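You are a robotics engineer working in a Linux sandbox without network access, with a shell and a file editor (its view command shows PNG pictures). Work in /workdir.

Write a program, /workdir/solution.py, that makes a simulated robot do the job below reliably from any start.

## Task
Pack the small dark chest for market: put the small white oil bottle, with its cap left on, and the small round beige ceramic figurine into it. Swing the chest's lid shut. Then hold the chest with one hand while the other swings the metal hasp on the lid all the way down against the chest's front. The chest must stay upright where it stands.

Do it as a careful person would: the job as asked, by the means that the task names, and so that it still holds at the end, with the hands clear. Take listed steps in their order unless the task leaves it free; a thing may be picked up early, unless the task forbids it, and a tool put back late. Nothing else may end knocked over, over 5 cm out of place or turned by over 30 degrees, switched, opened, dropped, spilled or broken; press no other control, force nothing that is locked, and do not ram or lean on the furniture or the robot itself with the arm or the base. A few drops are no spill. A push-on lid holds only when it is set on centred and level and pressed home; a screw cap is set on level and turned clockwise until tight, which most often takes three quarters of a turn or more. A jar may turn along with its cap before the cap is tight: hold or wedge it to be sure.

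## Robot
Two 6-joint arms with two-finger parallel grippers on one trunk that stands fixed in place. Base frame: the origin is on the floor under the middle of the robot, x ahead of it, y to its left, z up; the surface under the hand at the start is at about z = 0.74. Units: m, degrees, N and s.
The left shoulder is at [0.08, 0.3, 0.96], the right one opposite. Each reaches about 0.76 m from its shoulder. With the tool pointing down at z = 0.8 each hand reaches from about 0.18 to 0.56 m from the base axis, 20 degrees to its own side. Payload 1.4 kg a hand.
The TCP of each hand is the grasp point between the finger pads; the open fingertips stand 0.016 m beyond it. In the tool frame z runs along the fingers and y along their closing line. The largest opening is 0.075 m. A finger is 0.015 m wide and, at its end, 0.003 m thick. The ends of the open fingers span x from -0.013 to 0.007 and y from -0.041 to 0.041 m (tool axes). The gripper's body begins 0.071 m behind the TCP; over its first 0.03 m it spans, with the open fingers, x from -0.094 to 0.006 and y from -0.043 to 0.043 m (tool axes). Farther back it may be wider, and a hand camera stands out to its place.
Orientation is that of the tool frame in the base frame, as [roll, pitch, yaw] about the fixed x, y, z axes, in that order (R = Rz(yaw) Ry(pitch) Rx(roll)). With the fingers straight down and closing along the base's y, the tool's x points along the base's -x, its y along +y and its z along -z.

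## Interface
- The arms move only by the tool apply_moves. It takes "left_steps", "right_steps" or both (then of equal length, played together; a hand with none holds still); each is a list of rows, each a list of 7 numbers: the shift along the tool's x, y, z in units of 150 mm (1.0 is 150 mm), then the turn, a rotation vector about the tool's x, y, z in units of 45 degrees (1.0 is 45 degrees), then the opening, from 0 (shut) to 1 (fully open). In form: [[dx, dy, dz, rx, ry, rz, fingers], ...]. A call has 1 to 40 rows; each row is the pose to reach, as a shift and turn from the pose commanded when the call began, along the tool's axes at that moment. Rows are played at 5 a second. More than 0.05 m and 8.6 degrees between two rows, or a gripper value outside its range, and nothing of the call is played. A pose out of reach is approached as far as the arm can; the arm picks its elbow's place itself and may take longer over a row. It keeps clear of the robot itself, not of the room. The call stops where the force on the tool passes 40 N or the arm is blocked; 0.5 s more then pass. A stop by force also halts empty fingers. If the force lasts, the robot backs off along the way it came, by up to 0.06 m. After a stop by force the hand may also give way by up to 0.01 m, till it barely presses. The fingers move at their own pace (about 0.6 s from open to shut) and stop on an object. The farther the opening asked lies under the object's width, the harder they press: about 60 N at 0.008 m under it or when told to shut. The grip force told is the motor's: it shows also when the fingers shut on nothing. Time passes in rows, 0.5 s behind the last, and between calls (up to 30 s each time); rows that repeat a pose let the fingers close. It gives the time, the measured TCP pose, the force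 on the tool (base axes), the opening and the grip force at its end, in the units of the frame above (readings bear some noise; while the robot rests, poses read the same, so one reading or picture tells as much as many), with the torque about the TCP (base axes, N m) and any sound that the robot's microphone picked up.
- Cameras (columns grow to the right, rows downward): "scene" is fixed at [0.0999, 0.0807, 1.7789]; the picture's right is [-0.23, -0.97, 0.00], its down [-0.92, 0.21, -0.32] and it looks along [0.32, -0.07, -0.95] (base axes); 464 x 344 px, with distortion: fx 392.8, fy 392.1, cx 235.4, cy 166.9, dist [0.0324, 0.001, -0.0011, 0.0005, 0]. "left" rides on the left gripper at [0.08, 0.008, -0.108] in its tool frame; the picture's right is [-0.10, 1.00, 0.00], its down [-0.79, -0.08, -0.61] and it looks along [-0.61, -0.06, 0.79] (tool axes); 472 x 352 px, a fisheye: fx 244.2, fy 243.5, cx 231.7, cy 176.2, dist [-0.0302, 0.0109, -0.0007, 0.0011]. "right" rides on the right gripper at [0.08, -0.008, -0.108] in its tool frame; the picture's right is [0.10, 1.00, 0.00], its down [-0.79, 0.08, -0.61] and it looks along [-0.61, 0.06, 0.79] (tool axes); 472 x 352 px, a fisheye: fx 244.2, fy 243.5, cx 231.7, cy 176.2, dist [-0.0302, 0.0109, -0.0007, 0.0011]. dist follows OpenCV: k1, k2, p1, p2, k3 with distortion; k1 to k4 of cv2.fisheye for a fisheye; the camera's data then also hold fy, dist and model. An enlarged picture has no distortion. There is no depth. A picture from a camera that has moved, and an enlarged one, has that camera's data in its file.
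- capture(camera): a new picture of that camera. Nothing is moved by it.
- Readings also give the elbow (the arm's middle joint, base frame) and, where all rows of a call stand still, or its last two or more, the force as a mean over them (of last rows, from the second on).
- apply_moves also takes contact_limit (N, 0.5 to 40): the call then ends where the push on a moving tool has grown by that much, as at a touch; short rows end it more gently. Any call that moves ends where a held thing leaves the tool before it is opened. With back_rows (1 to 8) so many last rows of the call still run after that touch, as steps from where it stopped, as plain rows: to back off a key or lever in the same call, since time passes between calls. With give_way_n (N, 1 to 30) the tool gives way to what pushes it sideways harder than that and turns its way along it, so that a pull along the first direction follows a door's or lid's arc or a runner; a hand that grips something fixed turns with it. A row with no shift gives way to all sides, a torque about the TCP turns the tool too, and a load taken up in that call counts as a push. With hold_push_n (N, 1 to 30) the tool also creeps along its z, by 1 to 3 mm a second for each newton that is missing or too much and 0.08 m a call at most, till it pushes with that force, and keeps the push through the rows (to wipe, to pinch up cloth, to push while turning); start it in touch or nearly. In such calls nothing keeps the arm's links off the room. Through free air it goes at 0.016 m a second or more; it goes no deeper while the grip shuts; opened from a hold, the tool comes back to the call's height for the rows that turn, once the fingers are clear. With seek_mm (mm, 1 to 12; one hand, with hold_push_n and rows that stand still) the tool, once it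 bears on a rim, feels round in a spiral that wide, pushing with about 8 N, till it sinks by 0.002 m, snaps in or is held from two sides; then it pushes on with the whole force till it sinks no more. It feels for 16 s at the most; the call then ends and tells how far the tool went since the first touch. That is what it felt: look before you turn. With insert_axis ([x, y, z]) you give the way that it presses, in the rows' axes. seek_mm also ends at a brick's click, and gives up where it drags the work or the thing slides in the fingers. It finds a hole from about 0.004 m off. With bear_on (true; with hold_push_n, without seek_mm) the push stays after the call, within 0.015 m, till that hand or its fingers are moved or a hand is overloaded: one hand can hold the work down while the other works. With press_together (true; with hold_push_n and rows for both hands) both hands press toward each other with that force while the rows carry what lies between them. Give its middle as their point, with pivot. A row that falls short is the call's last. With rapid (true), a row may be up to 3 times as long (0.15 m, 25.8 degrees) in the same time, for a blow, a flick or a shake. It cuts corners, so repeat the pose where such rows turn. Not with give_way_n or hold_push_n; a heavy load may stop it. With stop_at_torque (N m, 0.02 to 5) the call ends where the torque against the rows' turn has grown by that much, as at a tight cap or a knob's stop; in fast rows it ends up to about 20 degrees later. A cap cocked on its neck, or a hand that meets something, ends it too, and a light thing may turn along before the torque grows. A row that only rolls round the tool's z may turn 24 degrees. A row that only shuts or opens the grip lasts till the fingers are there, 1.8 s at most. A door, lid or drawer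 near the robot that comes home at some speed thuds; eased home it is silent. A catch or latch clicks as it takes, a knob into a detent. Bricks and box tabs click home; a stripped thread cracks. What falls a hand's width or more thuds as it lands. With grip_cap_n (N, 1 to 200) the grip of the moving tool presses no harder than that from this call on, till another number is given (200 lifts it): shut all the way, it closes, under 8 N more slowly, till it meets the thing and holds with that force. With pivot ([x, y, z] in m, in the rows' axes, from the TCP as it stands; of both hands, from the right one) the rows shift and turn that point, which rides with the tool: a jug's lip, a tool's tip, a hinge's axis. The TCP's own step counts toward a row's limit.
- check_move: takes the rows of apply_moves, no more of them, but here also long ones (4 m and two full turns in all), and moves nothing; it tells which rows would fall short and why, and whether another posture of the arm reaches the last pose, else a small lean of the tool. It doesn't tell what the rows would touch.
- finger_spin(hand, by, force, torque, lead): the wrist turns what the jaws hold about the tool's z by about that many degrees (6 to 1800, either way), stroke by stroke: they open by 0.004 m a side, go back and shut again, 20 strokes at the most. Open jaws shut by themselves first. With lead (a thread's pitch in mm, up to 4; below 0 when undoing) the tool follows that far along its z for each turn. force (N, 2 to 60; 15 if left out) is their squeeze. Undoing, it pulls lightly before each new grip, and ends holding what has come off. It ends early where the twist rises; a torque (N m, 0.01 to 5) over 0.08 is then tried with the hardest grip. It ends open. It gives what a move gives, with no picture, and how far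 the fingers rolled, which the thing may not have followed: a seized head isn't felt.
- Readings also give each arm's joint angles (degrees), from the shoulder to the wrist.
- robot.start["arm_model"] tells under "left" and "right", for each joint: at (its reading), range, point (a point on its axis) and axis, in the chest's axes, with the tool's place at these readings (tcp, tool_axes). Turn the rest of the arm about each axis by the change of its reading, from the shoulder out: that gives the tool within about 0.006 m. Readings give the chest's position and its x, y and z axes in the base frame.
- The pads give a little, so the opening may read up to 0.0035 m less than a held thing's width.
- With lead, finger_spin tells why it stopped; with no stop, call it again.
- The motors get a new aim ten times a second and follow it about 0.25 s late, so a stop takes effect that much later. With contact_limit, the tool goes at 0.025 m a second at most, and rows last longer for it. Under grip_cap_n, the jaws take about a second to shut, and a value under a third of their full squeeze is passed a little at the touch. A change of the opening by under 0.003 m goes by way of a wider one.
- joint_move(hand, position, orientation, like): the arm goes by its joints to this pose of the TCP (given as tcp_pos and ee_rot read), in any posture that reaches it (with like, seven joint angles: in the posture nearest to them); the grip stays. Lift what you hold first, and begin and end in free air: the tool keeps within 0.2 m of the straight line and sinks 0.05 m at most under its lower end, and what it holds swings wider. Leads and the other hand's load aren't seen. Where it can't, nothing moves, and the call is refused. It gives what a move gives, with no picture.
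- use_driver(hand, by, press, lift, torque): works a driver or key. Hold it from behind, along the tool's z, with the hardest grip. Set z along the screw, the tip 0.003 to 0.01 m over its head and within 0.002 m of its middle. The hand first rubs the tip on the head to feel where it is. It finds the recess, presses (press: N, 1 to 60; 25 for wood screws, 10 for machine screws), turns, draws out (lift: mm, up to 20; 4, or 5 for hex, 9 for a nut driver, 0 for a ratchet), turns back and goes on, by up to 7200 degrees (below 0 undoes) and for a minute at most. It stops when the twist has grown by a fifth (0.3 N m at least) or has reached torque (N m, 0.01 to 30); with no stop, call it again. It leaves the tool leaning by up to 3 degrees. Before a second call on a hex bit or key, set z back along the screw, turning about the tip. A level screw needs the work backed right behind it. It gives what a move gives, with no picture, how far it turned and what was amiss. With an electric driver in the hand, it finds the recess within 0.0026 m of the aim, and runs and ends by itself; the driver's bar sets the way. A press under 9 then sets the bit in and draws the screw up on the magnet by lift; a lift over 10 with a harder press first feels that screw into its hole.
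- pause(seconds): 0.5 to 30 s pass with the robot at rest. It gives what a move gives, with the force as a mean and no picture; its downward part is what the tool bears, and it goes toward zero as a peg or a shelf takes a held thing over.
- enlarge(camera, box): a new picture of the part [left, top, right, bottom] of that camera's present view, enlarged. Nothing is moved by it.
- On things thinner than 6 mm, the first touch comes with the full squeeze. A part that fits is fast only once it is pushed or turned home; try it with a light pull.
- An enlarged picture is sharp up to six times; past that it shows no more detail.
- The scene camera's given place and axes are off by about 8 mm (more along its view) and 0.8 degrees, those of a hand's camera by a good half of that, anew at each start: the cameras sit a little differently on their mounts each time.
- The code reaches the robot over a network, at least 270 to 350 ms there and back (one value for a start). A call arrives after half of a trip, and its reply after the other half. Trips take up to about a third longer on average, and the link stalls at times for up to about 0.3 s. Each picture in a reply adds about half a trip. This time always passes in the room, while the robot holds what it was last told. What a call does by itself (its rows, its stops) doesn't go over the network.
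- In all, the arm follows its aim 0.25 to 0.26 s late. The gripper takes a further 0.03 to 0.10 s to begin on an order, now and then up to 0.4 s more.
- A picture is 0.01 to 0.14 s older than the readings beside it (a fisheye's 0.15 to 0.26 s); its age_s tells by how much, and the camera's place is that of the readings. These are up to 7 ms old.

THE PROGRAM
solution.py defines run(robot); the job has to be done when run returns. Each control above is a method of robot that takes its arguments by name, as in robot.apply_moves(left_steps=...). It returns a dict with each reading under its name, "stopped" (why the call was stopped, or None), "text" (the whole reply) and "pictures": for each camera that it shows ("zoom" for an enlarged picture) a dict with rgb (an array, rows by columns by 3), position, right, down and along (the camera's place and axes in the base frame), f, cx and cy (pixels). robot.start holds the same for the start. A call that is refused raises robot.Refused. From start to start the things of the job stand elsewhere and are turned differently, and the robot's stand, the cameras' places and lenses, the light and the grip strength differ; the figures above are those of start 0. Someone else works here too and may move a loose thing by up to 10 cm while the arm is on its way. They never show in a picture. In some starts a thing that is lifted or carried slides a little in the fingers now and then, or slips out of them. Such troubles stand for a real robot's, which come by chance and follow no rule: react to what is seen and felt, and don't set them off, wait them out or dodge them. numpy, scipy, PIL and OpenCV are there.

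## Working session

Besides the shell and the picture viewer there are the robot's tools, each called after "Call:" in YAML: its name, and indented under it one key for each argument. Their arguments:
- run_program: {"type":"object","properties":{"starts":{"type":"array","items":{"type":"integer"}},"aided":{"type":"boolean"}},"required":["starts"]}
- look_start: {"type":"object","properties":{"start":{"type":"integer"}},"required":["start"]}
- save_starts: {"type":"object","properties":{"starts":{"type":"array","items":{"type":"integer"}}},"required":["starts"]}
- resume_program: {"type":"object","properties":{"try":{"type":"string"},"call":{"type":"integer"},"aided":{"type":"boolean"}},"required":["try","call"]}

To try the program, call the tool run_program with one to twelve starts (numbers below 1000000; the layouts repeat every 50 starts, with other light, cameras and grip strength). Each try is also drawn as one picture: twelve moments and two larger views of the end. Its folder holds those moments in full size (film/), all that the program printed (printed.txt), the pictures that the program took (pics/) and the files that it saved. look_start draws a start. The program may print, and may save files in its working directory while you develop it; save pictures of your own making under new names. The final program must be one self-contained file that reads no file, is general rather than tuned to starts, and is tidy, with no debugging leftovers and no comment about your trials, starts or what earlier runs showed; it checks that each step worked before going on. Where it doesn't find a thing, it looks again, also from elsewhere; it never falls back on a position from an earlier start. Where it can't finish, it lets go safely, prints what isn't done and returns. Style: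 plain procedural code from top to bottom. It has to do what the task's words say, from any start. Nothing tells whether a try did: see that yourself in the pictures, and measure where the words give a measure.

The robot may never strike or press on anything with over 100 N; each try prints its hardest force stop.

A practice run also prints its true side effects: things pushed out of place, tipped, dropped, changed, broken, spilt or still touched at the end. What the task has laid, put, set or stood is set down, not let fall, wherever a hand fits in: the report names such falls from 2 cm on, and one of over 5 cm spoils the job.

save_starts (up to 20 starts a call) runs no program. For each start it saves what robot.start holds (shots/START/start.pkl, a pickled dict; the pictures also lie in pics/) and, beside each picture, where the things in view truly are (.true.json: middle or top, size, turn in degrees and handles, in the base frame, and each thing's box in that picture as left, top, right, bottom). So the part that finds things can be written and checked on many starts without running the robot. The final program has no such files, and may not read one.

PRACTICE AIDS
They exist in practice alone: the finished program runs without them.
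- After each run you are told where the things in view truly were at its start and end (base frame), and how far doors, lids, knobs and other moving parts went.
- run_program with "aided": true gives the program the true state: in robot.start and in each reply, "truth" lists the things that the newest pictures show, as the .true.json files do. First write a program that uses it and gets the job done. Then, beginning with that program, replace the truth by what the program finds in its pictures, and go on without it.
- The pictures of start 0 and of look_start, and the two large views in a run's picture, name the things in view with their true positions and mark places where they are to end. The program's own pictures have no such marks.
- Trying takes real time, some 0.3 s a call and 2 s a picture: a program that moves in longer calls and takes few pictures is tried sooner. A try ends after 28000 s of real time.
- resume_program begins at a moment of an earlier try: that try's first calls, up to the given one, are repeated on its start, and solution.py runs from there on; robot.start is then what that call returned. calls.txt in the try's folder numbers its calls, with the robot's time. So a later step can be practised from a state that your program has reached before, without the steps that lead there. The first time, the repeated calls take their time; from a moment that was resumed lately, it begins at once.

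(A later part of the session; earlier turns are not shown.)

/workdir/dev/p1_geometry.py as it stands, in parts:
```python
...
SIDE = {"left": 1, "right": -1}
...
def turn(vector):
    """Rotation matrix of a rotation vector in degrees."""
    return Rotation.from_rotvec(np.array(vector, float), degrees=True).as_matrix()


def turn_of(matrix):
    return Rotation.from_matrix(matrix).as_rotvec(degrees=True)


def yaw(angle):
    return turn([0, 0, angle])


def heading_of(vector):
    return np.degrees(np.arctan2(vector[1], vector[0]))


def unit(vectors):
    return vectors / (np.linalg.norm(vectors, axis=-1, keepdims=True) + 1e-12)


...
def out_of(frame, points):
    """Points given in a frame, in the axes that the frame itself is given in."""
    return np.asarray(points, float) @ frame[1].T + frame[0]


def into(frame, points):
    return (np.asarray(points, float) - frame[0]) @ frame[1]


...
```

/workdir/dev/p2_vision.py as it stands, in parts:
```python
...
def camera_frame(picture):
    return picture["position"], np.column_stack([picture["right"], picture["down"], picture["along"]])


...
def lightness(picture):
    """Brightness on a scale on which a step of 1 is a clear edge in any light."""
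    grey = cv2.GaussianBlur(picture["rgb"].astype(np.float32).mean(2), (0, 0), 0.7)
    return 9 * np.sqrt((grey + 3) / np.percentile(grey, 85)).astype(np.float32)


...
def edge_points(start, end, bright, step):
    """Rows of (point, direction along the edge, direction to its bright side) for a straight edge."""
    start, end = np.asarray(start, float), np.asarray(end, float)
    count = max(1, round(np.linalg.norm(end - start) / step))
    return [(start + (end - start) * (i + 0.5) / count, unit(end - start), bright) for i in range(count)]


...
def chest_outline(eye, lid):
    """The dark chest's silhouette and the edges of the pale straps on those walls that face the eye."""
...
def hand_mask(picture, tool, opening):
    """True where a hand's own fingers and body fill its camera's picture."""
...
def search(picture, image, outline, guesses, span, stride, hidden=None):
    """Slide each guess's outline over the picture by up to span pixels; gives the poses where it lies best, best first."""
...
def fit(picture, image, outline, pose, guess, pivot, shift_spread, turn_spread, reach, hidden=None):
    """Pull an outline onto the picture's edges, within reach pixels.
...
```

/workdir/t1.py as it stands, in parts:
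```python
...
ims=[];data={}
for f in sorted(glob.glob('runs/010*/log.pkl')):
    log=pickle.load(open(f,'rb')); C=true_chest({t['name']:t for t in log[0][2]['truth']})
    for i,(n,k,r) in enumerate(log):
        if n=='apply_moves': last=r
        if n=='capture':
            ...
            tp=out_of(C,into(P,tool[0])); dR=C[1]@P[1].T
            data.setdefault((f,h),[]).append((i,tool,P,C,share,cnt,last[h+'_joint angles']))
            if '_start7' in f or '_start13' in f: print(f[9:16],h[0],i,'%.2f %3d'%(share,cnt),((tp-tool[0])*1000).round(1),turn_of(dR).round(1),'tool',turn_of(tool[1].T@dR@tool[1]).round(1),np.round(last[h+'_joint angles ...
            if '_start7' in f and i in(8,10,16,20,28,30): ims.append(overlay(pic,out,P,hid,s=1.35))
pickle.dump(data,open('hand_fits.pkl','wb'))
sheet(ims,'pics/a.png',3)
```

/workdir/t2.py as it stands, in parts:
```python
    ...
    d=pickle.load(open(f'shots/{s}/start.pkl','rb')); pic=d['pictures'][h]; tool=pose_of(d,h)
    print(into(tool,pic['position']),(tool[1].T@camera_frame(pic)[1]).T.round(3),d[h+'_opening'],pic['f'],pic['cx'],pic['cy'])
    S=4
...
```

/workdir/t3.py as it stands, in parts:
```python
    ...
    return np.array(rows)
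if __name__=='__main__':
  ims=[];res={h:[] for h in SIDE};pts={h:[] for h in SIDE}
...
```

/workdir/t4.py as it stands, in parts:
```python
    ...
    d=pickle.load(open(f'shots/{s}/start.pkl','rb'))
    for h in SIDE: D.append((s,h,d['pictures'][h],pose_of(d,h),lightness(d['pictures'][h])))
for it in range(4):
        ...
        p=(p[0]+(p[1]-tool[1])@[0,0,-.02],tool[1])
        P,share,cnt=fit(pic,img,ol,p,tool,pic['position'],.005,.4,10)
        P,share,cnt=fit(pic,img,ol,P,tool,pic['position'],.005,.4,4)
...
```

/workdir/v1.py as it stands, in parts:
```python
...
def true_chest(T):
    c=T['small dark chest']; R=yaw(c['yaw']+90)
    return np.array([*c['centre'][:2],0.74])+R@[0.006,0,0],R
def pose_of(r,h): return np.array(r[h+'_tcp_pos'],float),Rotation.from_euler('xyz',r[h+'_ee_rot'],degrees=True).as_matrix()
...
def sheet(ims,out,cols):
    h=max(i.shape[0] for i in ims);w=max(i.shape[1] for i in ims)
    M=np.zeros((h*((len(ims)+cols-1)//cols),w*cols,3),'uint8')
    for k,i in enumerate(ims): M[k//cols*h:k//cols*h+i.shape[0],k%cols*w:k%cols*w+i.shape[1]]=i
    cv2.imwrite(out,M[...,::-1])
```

View /workdir/pics/a.png

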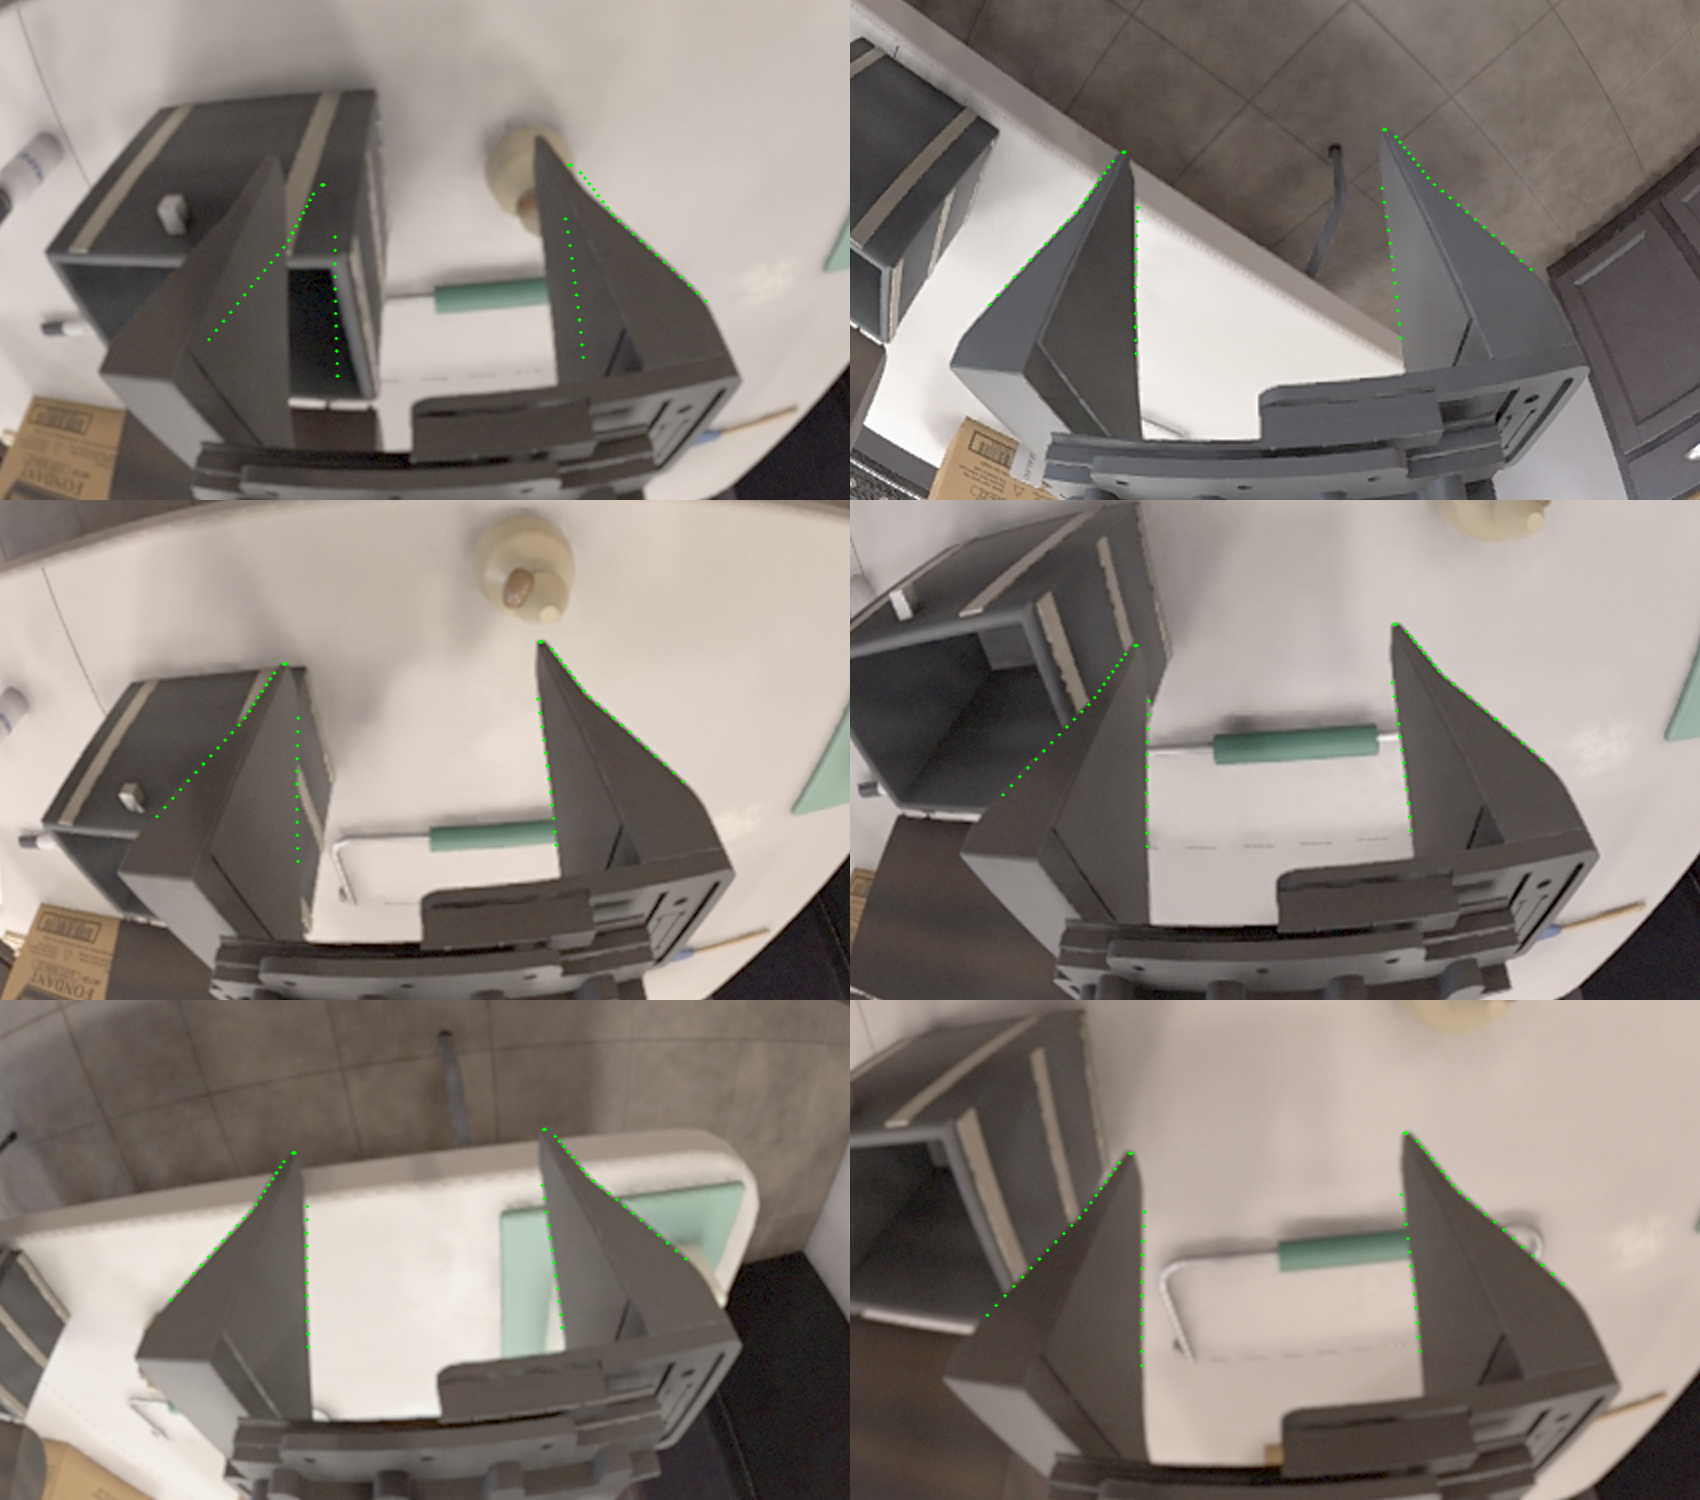

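```bash
cd /workdir; cat > t5.py <<'E'
from v1 import *
def finger_outline(opening):
    rows = []
    for side in (1, -1):
        outer = [(0.006, side * (opening / 2 + thickness), z) for z, thickness in ((0.012, 0.0032), (-0.0117, 0.0074), (-0.046, 0.0217))]
        inner = [(x, side * opening / 2, z) for z, x in ((0.012, -0.0103), (0.0, -0.017), (-0.03, -0.0365))]
        for line, bright, step in ((outer, side, 0.003), (inner, -side, 0.004)):
            for start, end in zip(line, line[1:]):
                rows += edge_points(start, end, (0, bright, 0), step)
        rows += edge_points((0.006, side * (opening / 2 + 0.0007), 0.0152), (0.006, side * (opening / 2 + 0.0015), 0.0152), (1, 0, 1), 0.0003)
    return np.array(rows)
def mount(pic,tool,o):
    rows=finger_outline(o); ol=lambda e:rows; img=lightness(pic)
    (p,g),=search(pic,img,ol,[tool],24,2)
    p=(p[0]+(p[1]-tool[1])@[0,0,-.02],tool[1])
    for reach in (10,4): p,share,cnt=fit(pic,img,ol,p,tool,pic['position'],.005,.4,reach)
    return share,(into(p,pic['position']),p[1].T@camera_frame(pic)[1])
def remount(pic,tool,m):
    R=tool[1]@m[1]
    return dict(pic,position=out_of(tool,m[0]),right=R[:,0],down=R[:,1],along=R[:,2])
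if __name__=='__main__':
  out=lambda e:chest_outline(e,100)
  data={}
  for f in sorted(glob.glob('runs/010*/log.pkl')):
    log=pickle.load(open(f,'rb')); T={t['name']:t for t in log[0][2]['truth']};C=true_chest(T); print(f,T['small dark chest'])
    for h in SIDE:
        views=[]
        for i,(n,k,r) in enumerate(log):
            if n=='apply_moves': last=r
            if n=='capture' and k['camera']==h: views.append((i,r['pictures'][h],pose_of(last,h),last))
        ms=[mount(p,t,l[h+'_opening']) for i,p,t,l in views]+[mount(log[0][2]['pictures'][h],pose_of(log[0][2],h),.075)]
        good=[m for s,m in ms if s>.85]; print(h,len(good),np.std([m[0] for m in good],0).round(4),np.mean([m[0] for m in good],0).round(4))
        M=max(ms,key=lambda a:a[0])[1]
        for i,pic,tool,last in views:
            pic=remount(pic,tool,M)
            hid=hand_mask(pic,tool,last[h+'_opening']); img=lightness(pic); eye=pic['position']
            gs=[]
            for ro in(-4,0,4):
                S=turn(ro*unit(C[0]+[0,0,.1]-eye)); gs.append((eye+S@(C[0]-eye),S@C[1]))
            res=[fit(pic,img,out,p,C,tool[0],.012,4,8,hid) for p,g in search(pic,img,out,gs,48,3,hid)]
            if not res: continue
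            P,share,cnt=max(res,key=lambda a:a[2])
            data.setdefault((f,h),[]).append((i,tool,P,C,share,cnt,last[h+'_joint angles'],pic,last[h+'_opening']))
  pickle.dump(data,open('hand_fits.pkl','wb'))
E
python3 t5.py
cat > t6.py <<'E'
from v1 import *
from scipy.optimize import least_squares
L1,L2,L3=0.2639,0.2523,0.0741
def ik(h,p,R):
    W=p+R@np.array([-0.044,0,-0.166])-np.array([0.06,0.3*SIDE[h],0.9602])
    az=heading_of(W); A=yaw(-az)@R; z=A[:,2]
    side=np.degrees(np.arcsin(np.clip(z[1],-1,1))); pit=np.degrees(np.arctan2(z[0],z[2]))%360
    r=np.hypot(W[0],W[1])-0.02-L3*np.sin(np.radians(pit)); u=W[2]-L3*np.cos(np.radians(pit))
    b=np.arccos(np.clip((r*r+u*u-L1*L1-L2*L2)/(2*L1*L2),-1,1))
    q2=np.degrees(np.arctan2(r,u)-np.arctan2(L2*np.sin(b),L1+L2*np.cos(b))); b=np.degrees(b)
    M=(turn([0,pit,0])@turn([-side,0,0])).T@A
    return np.array([az,q2,b,pit-q2-b,side,heading_of(M[:,0])])
def fk(h,q,full=False):
    a=np.radians(np.cumsum(q[1:4])); Z=yaw(q[0])
    W=Z@[0.02+np.sin(a)@[L1,L2,L3],0,np.cos(a)@[L1,L2,L3]]+[0.06,0.3*SIDE[h],0.9602]
    R=Z@turn([0,q[1:4].sum(),0])@turn([-q[4],0,0])@yaw(q[5])
    return W-R@[-0.044,0,-0.166],R
if __name__=='__main__':
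  data=pickle.load(open('hand_fits.pkl','rb'))
  for (f,h),V in data.items():
    V=[v for v in V if v[5]>50]
    obs=[(ik(h,*v[1]),(out_of(v[3],into(v[2],v[1][0])),v[3][1]@v[2][1].T@v[1][1])) for v in V]
    def res(d):
        o=[]
        for q,T in obs:
            p,R=fk(h,q+d[:6]); o.append([*(T[0]-p)*1000,*turn_of(T[1]@R.T)*3])
        return np.array(o)
    r=least_squares(lambda d:res(d).ravel(),np.zeros(6),loss='soft_l1')
    print(f[9:16],h,len(V),'offs',r.x.round(2),'raw rms',np.sqrt((res(np.zeros(6))**2).mean(0)).round(1),'res',np.sqrt((res(r.x)**2).mean(0)).round(1))
    if 'start7' in f:
        for (q,T),v,e in zip(obs,V,res(r.x)): print('  ',v[0],int(v[5]),q.round(0),(ik(h,*T)-q).round(1),e[:3].round(1),(e[3:]/3).round(1))
E
python3 t6.py
```

```text
runs/010_start11/log.pkl {'name': 'small dark chest', 'centre': [0.432, 0.05, 0.807], 'size': [0.14, 0.112, 0.135], 'yaw': -90.0, 'tilt': 0, 'foot_top_z': [0.74, 0.875]}
left 4 [0.0001 0.0002 0.0002] [ 0.0758  0.0076 -0.1012]
right 2 [0.     0.     0.0004] [ 0.0854 -0.006  -0.1114]
runs/010_start13/log.pkl {'name': 'small dark chest', 'centre': [0.549, 0.05, 0.807], 'size': [0.14, 0.112, 0.135], 'yaw': -90.0, 'tilt': 0, 'foot_top_z': [0.74, 0.875]}
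left 2 [0.0001 0.0001 0.0004] [ 0.0784  0.0066 -0.1087]
right 1 [0. 0. 0.] [ 0.0743 -0.0124 -0.1033]
runs/010_start39/log.pkl {'name': 'small dark chest', 'centre': [0.528, 0.05, 0.807], 'size': [0.14, 0.112, 0.135], 'yaw': -90.0, 'tilt': 0, 'foot_top_z': [0.74, 0.875]}
left 2 [0.0001 0.     0.0001] [ 0.0818  0.0094 -0.1146]
right 2 [0.0002 0.0001 0.0005] [ 0.0727 -0.0053 -0.0981]
runs/010_start7/log.pkl {'name': 'small dark chest', 'centre': [0.442, -0.05, 0.807], 'size': [0.14, 0.112, 0.135], 'yaw': -90.0, 'tilt': 0, 'foot_top_z': [0.74, 0.875]}
left 4 [0.0003 0.0001 0.0004] [ 0.0869  0.0065 -0.1138]
right 3 [0.0002 0.0001 0.0003] [ 0.0759 -0.007  -0.1036]
start11 left 19 offs [ 0.51 -0.56  0.46  0.25 -0.05 -2.43] raw rms [3.  3.9 2.2 4.6 4.  6.4] res [2.2 2.5 2.3 1.5 2.1 1.4]
start11 right 19 offs [ 0.61 -0.43  0.62  0.15 -2.24 -0.22] raw rms [2.1 5.  4.1 4.3 3.3 1.9] res [1.9 2.2 2.5 1.6 1.6 0.9]
start13 left 19 offs [ 0.38 -1.42  1.37 -0.57 -0.72  1.13] raw rms [4.2 3.4 4.  1.4 3.3 2.6] res [1.5 3.4 2.9 1.2 1.6 1. ]
start13 right 18 offs [ 0.15  0.76 -0.58  1.38 -1.9  -4.86] raw rms [ 3.2  7.5  5.8 14.6  4.4  7.4] res [1.4 1.8 2.4 1.6 1.7 1.1]
start39 left 19 offs [-0.01 -3.43  3.29 -3.05 -0.24 -1.68] raw rms [ 6.9  4.9 11.4  6.6  7.4  3.4] res [2.8 5.9 5.1 1.6 2.5 0.7]
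start39 right 19 offs [-1.81  0.48 -0.08  1.7   3.4  -4.14] raw rms [ 2.6  9.9  6.9  6.2  6.  10.1] res [2.  1.9 2.2 1.6 1.9 1.7]
start7/ left 19 offs [-2.52 -2.87  2.91 -3.7   2.41  2.05] raw rms [ 9.4  6.3  8.6  2.  14.1  6.1] res [2.3 5.3 4.4 3.1 2.1 1.3]
   8 184 [-31.   6.  91.  56. -14.  25.] [-1.9 -4.   4.2 -4.6  2.2  2. ] [0.  4.4 0.6] [-0.5 -0.5  0.6]
   10 198 [-39. -13. 123.  20.  -5.   4.] [-2.6 -3.9  3.2 -3.2  2.9  2.3] [-1.2  2.7  2.4] [ 0.2 -0.5  0.1]
   12 187 [-48.  10.  85.  57.   9. -15.] [-3.  -2.1  1.7 -2.3  3.2  1.2] [-1.3 -1.4  0.1] [0.8 0.3 0.6]
   14 121 [-64.   1. 111.  20.  41. -30.] [-3.  -1.  -1.4  1.8  2.9  0.9] [-0.9 -5.   3.2] [2.  1.2 0.4]
   16 180 [-59.  24.  68.  68.  30. -54.] [-3.6 -1.   1.6 -2.3  3.3  0.4] [-4.4 -4.5 -7.2] [1.1 0.2 0.6]
   18 157 [-55.  29.  61.  68.  28. -49.] [-3.5 -1.5  2.7 -3.1  3.6  0.5] [-4.2 -2.7 -8.8] [1.1 0.1 0.7]
   20 118 [-51.  34.  53.  69.  27. -45.] [-3.1 -2.   3.5 -3.7  3.3  0.9] [-3.  -0.7 -9.5] [0.9 0.3 0.7]
   22 131 [-60.  23.  74.  56.  37. -51.] [-3.2 -0.7  1.2 -1.8  3.2  0.6] [-2.9 -3.3 -7.9] [1.4 0.6 0.6]
   24 91 [-72.  13.  99.  21.  66. -40.] [-2.6 -0.7 -2.5  5.   1.9 -1.4] [-0.6 -6.1  0.9] [1.9 1.9 0.3]
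   26 63 [-58. -15. 139. -22.  28.  -6.] [-3.9 -3.7  1.5 -0.7  3.7  3.2] [-3.9 -2.4  4.3] [ 1.8 -0.4 -0.2]
   28 176 [-52.   2. 120.  16.  16. -15.] [-3.5 -2.8  3.  -3.4  3.5  1.8] [-3.4 -0.8 -1.2] [ 0.7 -0.3 -0. ]
   30 183 [-29.   2. 114.  23. -21.  23.] [-1.7 -3.8  4.4 -5.   1.8  2.4] [ 0.2  4.7 -0.3] [-0.6 -0.6  0.2]
   32 123 [-19. -13. 133.  -4. -38.  17.] [-1.3 -4.   2.9 -2.6  1.4  2.9] [0.4 5.6 3.7] [ 0.  -0.6 -0. ]
   34 106 [-19. -13. 134.  -4. -42.  59.] [-0.7 -3.5  3.1 -3.5  0.5  2.9] [1.4 6.5 3. ] [-0.4 -0.7 -0.2]
   36 145 [-11.  -2. 125.  -1. -49. -14.] [-0.9 -3.9  3.3 -2.8  1.3  3.2] [0.3 8.6 2.3] [-0.  -0.6  0.3]
   38 187 [-31.   6.  91.  56. -14.  25.] [-1.8 -4.1  4.4 -4.7  2.1  2.1] [-0.2  4.7  0.3] [-0.6 -0.5  0.5]
   41 181 [-19.  -1. 110.  37.   0.  -1.] [-1.  -4.7  4.6 -4.3  1.4  2.7] [-2.4  8.5  1.4] [-0.6 -0.6  0.4]
   44 141 [-19.   7. 110.  28.   0.  -1.] [-1.2 -3.9  4.4 -4.8  1.5  2.7] [-1.   7.4 -0.5] [-0.5 -0.4  0.2]
   47 145 [-19.  15. 109.  21.   0.  -0.] [-0.7 -3.4  5.5 -6.6  0.5  2.6] [-1.4  8.6 -5.1] [-1.4 -0.4  0.2]
start7/ right 19 offs [-0.4   2.09 -1.64  2.63 -0.8  -2.31] raw rms [3.1 6.8 7.8 9.7 4.7 2.8] res [1.4 2.1 2.8 1.9 1.4 1.3]
   53 137 [ 14.  -1.  98.  61.  20. -41.] [-0.4  1.8 -1.7  2.7 -1.  -2.2] [-0.1 -0.7  1.6] [-0.1 -0.2 -0.1]
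   55 159 [ 17. -24. 130.  29.  21. -19.] [-1.1  2.4 -0.8  1.6  0.  -2.8] [ 0.3 -1.7 -4.1] [0.3 0.  0.2]
   57 155 [ 34.  -5. 101.  54.  -2.   3.] [-0.5  2.4 -2.7  3.8 -1.  -2.5] [ 0.7 -1.1  3.1] [-0.5  0.2 -0.1]
   59 135 [ 53. -19. 129.  18. -32.  22.] [-1.4  1.7 -0.2  0.8  0.1 -3.4] [ 1.9 -3.7 -3.4] [ 0.1 -0.2  0.3]
   61 177 [ 50.   5.  93.  57. -26.  44.] [ 0.1  1.7 -1.3  2.4 -1.8 -2.2] [-0.7 -0.2  1.1] [-0.4 -0.8  0.1]
   63 144 [ 45.  10.  87.  56. -24.  40.] [ 0.   1.8 -1.5  2.6 -1.5 -2. ] [-0.6  0.6  1.6] [-0.2 -0.6 -0.1]
   65 91 [ 41.  16.  80.  56. -22.  36.] [-0.1  2.4 -2.7  3.6 -1.2 -2. ] [0.2 1.8 3. ] [-0.2 -0.1 -0.2]
   67 130 [ 51.   3.  99.  47. -33.  41.] [-0.6  2.1 -1.7  2.6 -1.  -2.6] [ 1.5 -1.5  0.6] [-0.2 -0.2 -0.1]
   69 73 [ 66.  -8. 122.  10. -62.  31.] [-1.8  0.7 -1.5  3.   1.5 -4.4] [ 3.5 -4.   3.2] [-0.6  0.9  1. ]
   71 64 [ 39. -41. 150.  -9.  -8.   2.] [-2.5  2.5 -0.4  1.1  2.3 -2.7] [ 1.  -2.6 -6.2] [0.1 0.3 1.1]
   73 130 [ 36. -15. 135.  15.  -5.   4.] [-1.   2.3 -1.   1.7 -0.3 -2.8] [ 0.7 -1.7 -2.5] [ 0.1 -0.1  0.2]
   75 141 [  9.  -4. 119.  32.  33. -40.] [-0.7  2.4 -1.5  2.3 -0.1 -2.6] [ 0.1  0.5 -1.2] [0.5 0.1 0.3]
   77 113 [ -5. -15. 131.  15.  58. -37.] [-0.   3.4 -1.4  1.2 -0.1 -2. ] [ 0.7  3.4 -3.9] [0.6 0.3 0.7]
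   79 120 [ -9.  -0. 118.  26.  65. -12.] [ 0.   2.5 -1.7  1.9 -0.1 -1.6] [0.3 3.5 0.4] [0.8 0.2 0.6]
   81 125 [ -6. -14. 130.  22.  63. -84.] [-0.1  3.7 -2.2  2.1 -0.4 -2.2] [ 2.7  2.1 -3.3] [0.4 0.6 0.5]
   83 150 [ 14.  -1.  98.  61.  21. -42.] [-0.3  1.3 -1.1  2.3 -1.1 -2. ] [-1.2 -0.5  1.4] [-0.1 -0.5 -0.3]
   86 159 [ 13. -11. 119.  37.   0.   0.] [-0.6  1.9 -0.7  1.2 -0.2 -2.2] [ 0.8  0.7 -2.2] [ 0.7 -0.6  0. ]
   89 141 [ 13.  -3. 121.  27.   0.   0.] [-0.9  2.1 -0.6  0.6  0.4 -2.4] [ 1.7  0.7 -2.4] [ 1.1 -0.7  0.1]
   92 107 [ 13.   5. 122.  18.  -0.   0.] [-1.2  2.3 -0.9  0.6  1.  -2.2] [ 2.2  1.3 -2. ] [ 1.8 -0.6  0.1]
```

```bash
cd /workdir; cat > t7.py <<'E'
from t6 import *
data=pickle.load(open('hand_fits.pkl','rb'))
def cols(h,q):
    p,R=fk(h,q); J=[]
    for e in np.eye(6)*1e-3:
        p2,R2=fk(h,q+e); J.append(np.r_[(p2-p)*1e6,turn_of(R2@R.T)*3e3])
    J=np.array(J)
    def rotcol(ax,pt): return np.r_[np.cross(ax,p-pt)*1000*np.pi/180,np.array(ax)*3.]
    B=np.array([0.06,0.3*SIDE[h],0.9602]); Z=yaw(q[0]); a=np.radians(np.cumsum(q[1:4]))
    d=[Z@[np.sin(x),0,np.cos(x)] for x in a]; S=B+Z@[.02,0,0]; E=S+L1*d[0]; W1=E+L2*d[1]; W=W1+L3*d[2]
    F={'off':J,'slope':J*((q-[0,0,100,35,0,0])/57)[:,None],
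       'brot':np.array([rotcol(x,B) for x in np.eye(3)[:2]]),'btr':np.c_[np.eye(3)*3,np.zeros((3,3))],
       'trot':np.array([rotcol(x,p) for x in R.T])*.4,'q3':np.array([rotcol(d[0],S)]),'fore':np.array([rotcol(d[1],E)]),
       'len':np.array([np.r_[x*3,0,0,0] for x in d]),'ttr':np.array([np.r_[x,0,0,0] for x in R.T])}
    m=[(1.0,(S+E)/2),(.7,(E+W1)/2),(.4,W),(.6,(W+p)/2)]
    ax=[UP,Z[:,1],Z[:,1],Z[:,1],-Z@turn([0,q[1:4].sum(),0])[:,0],R[:,2]]; pt=[B,S,E,W1,W,W]; first=[0,0,1,2,3,3]
    tau=np.array([sum(np.cross(c-pt[i],[0,0,-9.8*w])@ax[i] for w,c in m[first[i]:]) for i in range(6)])
    F['grav']=J*(tau/[5,5,3,1,.5,.2])[:,None]
    F['sin']=np.vstack([J*np.sin(np.radians(q))[:,None],J*np.cos(np.radians(q))[:,None]])
    F['sin2']=np.vstack([J*np.sin(2*np.radians(q))[:,None],J*np.cos(2*np.radians(q))[:,None]])
    return F
S={}
for (f,h),V in data.items():
    V=[v for v in V if v[5]>80]; o=[]
    for v in V:
        T=(out_of(v[3],into(v[2],v[1][0])),v[3][1]@v[2][1].T@v[1][1]); q=ik(h,*v[1]); p,R=fk(h,q)
        o.append((cols(h,q),np.r_[(T[0]-p)*1000,turn_of(T[1]@R.T)*3],q))
    S[f,h]=o
def test(keys,show=False):
    tot=[];loo=[]
    for k,o in S.items():
        A=np.array([np.vstack([F[x] for x in keys]).T for F,y,q in o]); Y=np.array([y for F,y,q in o]); n=A.shape[2]
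        def sol(A,Y): A=A.reshape(-1,n); return np.linalg.solve(A.T@A+np.eye(n)*.1,A.T@Y.ravel())
        x=sol(A,Y); tot.append(Y-A@x)
        loo+=[Y[i]-A[i]@sol(np.delete(A,i,0),np.delete(Y,i,0)) for i in range(len(Y))]
        if show: print(k[0][9:16],k[1],x.round(1))
    print(keys,np.sqrt((np.vstack(tot)**2).mean(0)).round(2),'loo',np.sqrt((np.array(loo)**2).mean(0)).round(2))
if __name__=='__main__':
  test(['off'])
  for k in ['slope','brot','btr','trot','q3','fore','len','ttr','grav','sin','sin2']: test(['off',k])
  for k in ['slope','brot','btr','trot','q3','fore','len','ttr','sin','sin2']: test(['off','grav',k])
  for k in ['brot','btr','trot','q3','fore','len','ttr','sin','sin2']: test(['off','slope',k])
E
python3 t7.py
```

```text
['off'] [2.15 3.41 2.95 1.76 1.86 1.1 ] loo [2.26 3.64 3.12 1.85 1.96 1.12]
['off', 'slope'] [1.71 1.64 1.96 1.6  2.03 1.29] loo [2.   1.82 2.14 1.75 2.26 1.38]
['off', 'brot'] [2.21 3.36 2.78 1.32 1.93 1.1 ] loo [2.34 3.58 3.07 1.39 2.11 1.12]
['off', 'btr'] [1.31 1.66 2.06 1.75 1.67 0.81] loo [1.53 1.85 2.19 1.9  1.79 0.85]
['off', 'trot'] [2.02 3.43 2.87 1.41 1.74 0.88] loo [2.16 3.69 3.06 1.52 1.87 0.93]
['off', 'q3'] [2.03 3.24 2.99 1.64 1.89 1.09] loo [2.15 3.51 3.18 1.76 1.98 1.12]
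['off', 'fore'] [2.06 3.46 2.91 1.72 1.82 1.09] loo [2.21 3.77 3.12 1.8  1.87 1.13]
['off', 'len'] [2.11 3.29 2.19 1.73 1.89 1.04] loo [2.36 3.54 2.58 1.84 2.   1.07]
['off', 'ttr'] [1.49 2.04 3.05 1.72 1.78 1.03] loo [1.8  2.28 3.3  1.84 1.87 1.07]
['off', 'grav'] [1.78 2.82 2.03 2.11 1.82 1.36] loo [1.94 3.02 2.27 2.28 2.07 1.45]
['off', 'sin'] [1.57 1.63 1.81 1.63 1.98 1.22] loo [2.06 1.96 2.02 1.8  2.3  1.35]
['off', 'sin2'] [1.49 1.63 1.82 1.67 1.95 1.27] loo [2.03 2.01 2.14 1.87 2.27 1.44]
['off', 'grav', 'slope'] [1.64 1.61 1.77 1.55 1.96 1.26] loo [1.99 1.86 2.04 1.76 2.35 1.37]
['off', 'grav', 'brot'] [1.75 2.58 1.98 1.41 1.99 1.69] loo [1.94 2.78 2.35 1.49 2.33 1.91]
['off', 'grav', 'btr'] [1.37 1.59 1.9  1.72 1.61 0.77] loo [1.64 1.79 2.11 1.89 1.75 0.86]
['off', 'grav', 'trot'] [1.57 2.65 2.1  1.6  1.74 1.54] loo [1.79 2.88 2.39 1.76 2.08 1.92]
['off', 'grav', 'q3'] [1.6  2.64 2.1  1.99 1.75 1.42] loo [1.76 2.89 2.38 2.19 1.99 1.53]
['off', 'grav', 'fore'] [1.79 2.82 2.03 2.1  1.82 1.35] loo [1.97 3.07 2.28 2.26 2.05 1.44]
['off', 'grav', 'len'] [1.83 2.71 1.64 1.98 1.64 1.34] loo [2.13 2.92 2.05 2.17 1.99 1.44]
['off', 'grav', 'ttr'] [1.41 1.96 2.27 1.71 1.81 0.89] loo [1.8  2.22 2.58 1.9  2.09 1.02]
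['off', 'grav', 'sin'] [1.54 1.59 1.69 1.59 1.86 1.22] loo [2.1  1.99 2.   1.83 2.41 1.44]
['off', 'grav', 'sin2'] [1.49 1.52 1.62 1.61 1.89 1.24] loo [2.08 1.9  2.02 1.89 2.5  1.47]
['off', 'slope', 'brot'] [1.73 1.53 1.77 1.41 2.06 1.39] loo [2.01 1.72 2.06 1.54 2.37 1.52]
['off', 'slope', 'btr'] [1.48 1.37 1.75 1.47 1.81 0.78] loo [1.8  1.57 1.9  1.66 2.05 0.89]
['off', 'slope', 'trot'] [1.53 1.5  1.98 1.42 1.94 1.25] loo [1.85 1.72 2.2  1.59 2.19 1.47]
['off', 'slope', 'q3'] [1.54 1.57 2.   1.6  2.   1.26] loo [1.83 1.76 2.2  1.77 2.22 1.36]
['off', 'slope', 'fore'] [1.73 1.62 1.93 1.61 2.04 1.24] loo [2.03 1.83 2.1  1.77 2.27 1.35]
['off', 'slope', 'len'] [1.61 1.62 1.65 1.58 1.87 1.26] loo [2.09 1.81 1.99 1.78 2.22 1.36]
['off', 'slope', 'ttr'] [1.35 1.28 1.96 1.48 1.94 1.12] loo [1.75 1.52 2.28 1.66 2.19 1.27]
['off', 'slope', 'sin'] [1.54 1.55 1.77 1.62 2.01 1.21] loo [2.04 1.86 1.97 1.79 2.4  1.33]
['off', 'slope', 'sin2'] [1.41 1.42 1.71 1.59 2.04 1.21] loo [1.86 1.77 1.96 1.9  2.9  1.48]
```

```bash
cd /workdir; cat > t8.py <<'E'
from t7 import *
base=['off','btr']
for _ in range(1):
  for k in ['slope','brot','trot','q3','fore','len','ttr','grav','sin']: test(base+[k])
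  print()
  for k in ['slope','trot','q3','fore','len','ttr','grav','sin']: test(base+['brot',k])
  print()
  for k in ['slope','q3','fore','len','ttr','grav','sin']: test(base+['brot','trot',k])
test(['off','btr','brot','trot'],True)
test(['off','btr','brot','trot','ttr','grav'],True)
E
python3 t8.py
```

```text
['off', 'btr', 'slope'] [1.48 1.37 1.75 1.47 1.81 0.78] loo [1.8  1.57 1.9  1.66 2.05 0.89]
['off', 'btr', 'brot'] [1.36 1.66 1.84 1.26 1.82 0.93] loo [1.59 1.86 2.06 1.37 2.07 0.97]
['off', 'btr', 'trot'] [1.28 1.6  2.07 1.39 1.66 0.8 ] loo [1.51 1.79 2.23 1.55 1.8  0.86]
['off', 'btr', 'q3'] [1.16 1.55 2.1  1.59 1.68 0.8 ] loo [1.38 1.76 2.26 1.75 1.78 0.85]
['off', 'btr', 'fore'] [1.31 1.67 2.05 1.76 1.68 0.79] loo [1.56 1.89 2.19 1.9  1.78 0.84]
['off', 'btr', 'len'] [1.45 1.23 1.75 1.72 1.69 0.81] loo [1.86 1.38 2.12 1.85 1.79 0.86]
['off', 'btr', 'ttr'] [1.11 1.21 2.06 1.77 1.66 0.81] loo [1.48 1.44 2.37 1.9  1.75 0.86]
['off', 'btr', 'grav'] [1.37 1.59 1.9  1.72 1.61 0.77] loo [1.64 1.79 2.11 1.89 1.75 0.86]
['off', 'btr', 'sin'] [1.37 1.37 1.7  1.51 1.73 0.71] loo [1.89 1.72 1.91 1.73 2.02 0.86]

['off', 'btr', 'brot', 'slope'] [1.47 1.35 1.62 1.23 1.87 0.88] loo [1.75 1.58 1.94 1.4  2.23 0.97]
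['off', 'btr', 'brot', 'trot'] [1.32 1.58 1.8  1.28 1.68 0.97] loo [1.61 1.78 2.02 1.44 1.93 1.05]
['off', 'btr', 'brot', 'q3'] [1.19 1.52 1.88 1.25 1.76 0.93] loo [1.44 1.73 2.13 1.39 2.02 0.98]
['off', 'btr', 'brot', 'fore'] [1.36 1.67 1.82 1.27 1.84 0.88] loo [1.62 1.9  2.05 1.38 2.08 0.93]
['off', 'btr', 'brot', 'len'] [1.48 1.24 1.65 1.21 1.83 0.86] loo [1.88 1.42 2.13 1.3  2.08 0.89]
['off', 'btr', 'brot', 'ttr'] [1.19 1.24 1.78 1.28 1.82 0.96] loo [1.59 1.47 2.23 1.37 2.06 0.99]
['off', 'btr', 'brot', 'grav'] [1.4  1.55 1.74 1.31 1.73 0.95] loo [1.67 1.77 2.06 1.42 2.   1.05]
['off', 'btr', 'brot', 'sin'] [1.34 1.33 1.55 1.27 1.74 0.82] loo [1.83 1.78 1.98 1.47 2.17 1.02]

['off', 'btr', 'brot', 'trot', 'slope'] [1.4  1.3  1.62 1.26 1.73 0.89] loo [1.74 1.55 1.98 1.48 2.09 1.1 ]
['off', 'btr', 'brot', 'trot', 'q3'] [1.16 1.46 1.82 1.3  1.64 0.96] loo [1.46 1.68 2.07 1.49 1.9  1.05]
['off', 'btr', 'brot', 'trot', 'fore'] [1.33 1.6  1.77 1.29 1.7  0.89] loo [1.64 1.84 2.01 1.45 1.94 0.98]
['off', 'btr', 'brot', 'trot', 'len'] [1.41 1.21 1.65 1.25 1.65 0.89] loo [1.87 1.39 2.13 1.4  1.92 0.96]
['off', 'btr', 'brot', 'trot', 'ttr'] [1.15 1.23 1.78 1.26 1.68 0.97] loo [1.57 1.46 2.24 1.39 1.93 1.03]
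['off', 'btr', 'brot', 'trot', 'grav'] [1.34 1.49 1.73 1.27 1.62 0.97] loo [1.68 1.72 2.05 1.44 1.94 1.25]
['off', 'btr', 'brot', 'trot', 'sin'] [1.31 1.27 1.56 1.29 1.65 0.82] loo [1.83 1.71 2.04 1.55 2.05 1.1 ]
start11 left [-0.6  1.2 -0.8  0.5  0.4 -3.1 -0.7  2.7 -0.4 -0.3 -0.7 -0.8 -1.3 -0.1]
start11 right [ 1.1  0.  -1.   1.1 -2.6  2.3 -0.2 -2.1 -0.3  0.4  1.   1.  -1.4 -6.7]
start13 left [-0.1  1.5 -0.2 -1.3 -0.6  0.2 -2.5  2.   1.3 -0.5 -0.7 -1.2  0.5  1.9]
start13 right [ 0.6  0.7  0.1  1.3 -2.  -3.   1.7 -0.9  1.2  0.4  0.2  1.2 -0.5 -4.8]
start39 left [ 0.3  1.5 -1.4 -2.9  0.1 -1.2 -7.2  1.3  2.  -0.8  0.3 -0.5 -0.4  1. ]
start39 right [-0.2  1.  -0.3  1.9  3.  -1.4  2.4 -3.9  0.1  0.4 -0.1  1.4 -0.9 -4.4]
start7/ left [-0.9  0.9 -0.5 -3.5  1.3  1.6 -5.8  1.7  1.4 -0.   0.2 -1.1 -1.6  4. ]
start7/ right [ 0.4  1.8 -1.   3.3 -1.1 -0.8  2.3 -0.9 -1.9  0.6 -1.3 -0.   0.3 -2. ]
['off', 'btr', 'brot', 'trot'] [1.32 1.58 1.8  1.28 1.68 0.97] loo [1.61 1.78 2.02 1.44 1.93 1.05]
start11 left [-0.5  1.4 -0.4  0.1  0.3 -2.8 -0.6  2.8  0.5 -0.3 -0.5 -1.  -1.1 -0.9  3.1 -0.7  1.1  0.  -0.3 -0.4  0.6 -0.5 -0.1]
start11 right [ 0.9  0.4 -1.5  0.4 -2.4 -0.4 -0.3 -1.9  0.   0.6  0.9  1.5 -1.  -0.7  3.5  1.8  0.8  0.   0.   0.   1.5 -0.3 -0.1]
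start13 left [-0.2  1.6  2.1 -1.9 -0.7  0.6 -2.5  2.5  2.2 -0.6 -1.  -1.3  1.   0.6  3.2 -1.1  2.7  0.   0.1 -1.9  1.1  0.1  0.5]
start13 right [ 0.5  1.5  0.7  0.3 -1.9 -4.3  1.4 -1.   1.8  0.7 -0.3  1.4 -0.1 -2.   2.7  1.1  2.   0.  -0.1 -0.8  1.6  0.4  0.1]
start39 left [ 0.2  1.6 -0.8 -4.   0.3 -0.9 -8.1  2.2  3.3 -1.1  0.  -0.3  0.1  0.1  4.  -1.6  5.7  0.   0.4 -1.2  2.4  0.   0.3]
start39 right [-0.2  1.6 -0.6  1.1  3.  -2.6  2.2 -4.2  1.1  0.9 -0.7  1.6 -0.5 -1.5  3.   1.3  2.9  0.   0.1  0.1  1.3  0.6  0.5]
start7/ left [-0.8  1.1 -0.7 -4.3  1.1  2.8 -6.   2.   2.1 -0.4 -0.2 -1.7 -1.2  1.4  3.8 -0.9  2.9  0.   0.2 -0.2  1.7  0.2  0.2]
start7/ right [ 0.3  1.3 -0.4  3.  -1.  -1.3  3.  -0.4 -2.   0.4 -1.3 -0.2  0.5 -0.8  2.7  0.8 -0.6  0.   0.2 -0.6  1.2 -0.3  0.1]
['off', 'btr', 'brot', 'trot', 'ttr', 'grav'] [1.1  1.14 1.69 1.27 1.58 0.98] loo [1.52 1.4  2.2  1.48 1.94 1.23]
```

```bash
cd /workdir; cat > t9.py <<'E'
from v1 import *
ims=[]
for f in sorted(glob.glob('runs/010*/log.pkl')):
    log=pickle.load(open(f,'rb')); T={t['name']:t for t in log[0][2]['truth']}
    print(T['cream hen figurine'],T['small oil bottle'],T.get('lid'))
    Z=[r['pictures']['zoom'] for n,k,r in log if n=='enlarge']
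    for i in (3,5,6,8): ims.append((255*(Z[i]['rgb']/255.)**.8).astype('uint8')[30:440,30:440])
sheet(ims,'pics/a.png',4)
print([r['text'] for n,k,r in log if n=='apply_moves'][3])
E
python3 t9.py
```

```text
{'name': 'cream hen figurine', 'centre': [0.489, 0.253, 0.777], 'size': [0.055, 0.055, 0.075], 'yaw': -82.0, 'tilt': 0, 'foot_top_z': [0.74, 0.815]} {'name': 'small oil bottle', 'centre': [0.398, -0.12, 0.781], 'size': [0.03, 0.03, 0.083], 'yaw': -90.0, 'tilt': 0, 'foot_top_z': [0.74, 0.823]} {'name': 'lid', 'centre': [0.398, -0.12, 0.818], 'size': [0.024, 0.024, 0.016], 'yaw': -90.0, 'tilt': 0, 'foot_top_z': [0.81, 0.826]}
{'name': 'cream hen figurine', 'centre': [0.373, 0.256, 0.777], 'size': [0.055, 0.055, 0.075], 'yaw': -15.0, 'tilt': 0, 'foot_top_z': [0.74, 0.815]} {'name': 'small oil bottle', 'centre': [0.515, -0.12, 0.781], 'size': [0.03, 0.03, 0.083], 'yaw': -90.0, 'tilt': 0, 'foot_top_z': [0.74, 0.823]} {'name': 'lid', 'centre': [0.515, -0.12, 0.818], 'size': [0.024, 0.024, 0.016], 'yaw': -90.0, 'tilt': 0, 'foot_top_z': [0.81, 0.826]}
{'name': 'cream hen figurine', 'centre': [0.448, 0.245, 0.777], 'size': [0.055, 0.055, 0.075], 'yaw': 124.0, 'tilt': 0, 'foot_top_z': [0.74, 0.815]} {'name': 'small oil bottle', 'centre': [0.494, -0.12, 0.781], 'size': [0.03, 0.03, 0.083], 'yaw': -90.0, 'tilt': 0, 'foot_top_z': [0.74, 0.823]} {'name': 'lid', 'centre': [0.494, -0.12, 0.818], 'size': [0.024, 0.024, 0.016], 'yaw': -90.0, 'tilt': 0, 'foot_top_z': [0.81, 0.826]}
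{'name': 'cream hen figurine', 'centre': [0.448, 0.166, 0.777], 'size': [0.055, 0.055, 0.075], 'yaw': -45.0, 'tilt': 0, 'foot_top_z': [0.74, 0.815]} {'name': 'small oil bottle', 'centre': [0.408, -0.22, 0.781], 'size': [0.03, 0.03, 0.083], 'yaw': -90.0, 'tilt': 0, 'foot_top_z': [0.74, 0.823]} {'name': 'lid', 'centre': [0.408, -0.22, 0.818], 'size': [0.024, 0.024, 0.016], 'yaw': -90.0, 'tilt': 0, 'foot_top_z': [0.81, 0.826]}
time: 13.4
left_tcp_pos: [0.366, 0.0912, 0.9605]
left_ee_rot: [179.8, 30.2, 120.4]
left_wrist_force: [-2.7, 1.5, -1.1]
left_mean force: [-4.86, 2.62, -2.5]
left_wrist_torque: [0.0, -0.04, 0.06]
left_opening: 0.0754
left_finger_force: 0.1
left_joint angles: [31.0, 5.6, 0.0, 105.1, 42.2, 76.3, -25.2]
left_elbow: [0.1017, 0.2752, 1.2249]
right_tcp_pos: [0.2192, -0.5173, 0.9483]
right_ee_rot: [-179.9, 19.1, 134.7]
right_wrist_force: [0.4, 0.2, -0.6]
right_mean force: [1.05, -0.39, -0.51]
right_wrist_torque: [0.01, 0.09, -0.04]
right_opening: 0.0751
right_finger_force: 0.2
right_joint angles: [-54.1, -8.2, 0.0, 119.1, 50.1, 87.3, -8.3]
right_elbow: [0.0496, -0.2879, 1.2198]
left joints allow a turn about the tool's z of: [90.0, -150.0]
chest position: [0.0001, -0.0, 0.9598]
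chest axes: [[1.0, 0.0, 0.0], [0.0, 1.0, 0.0], [0.0, 0.0, 1.0]]
```

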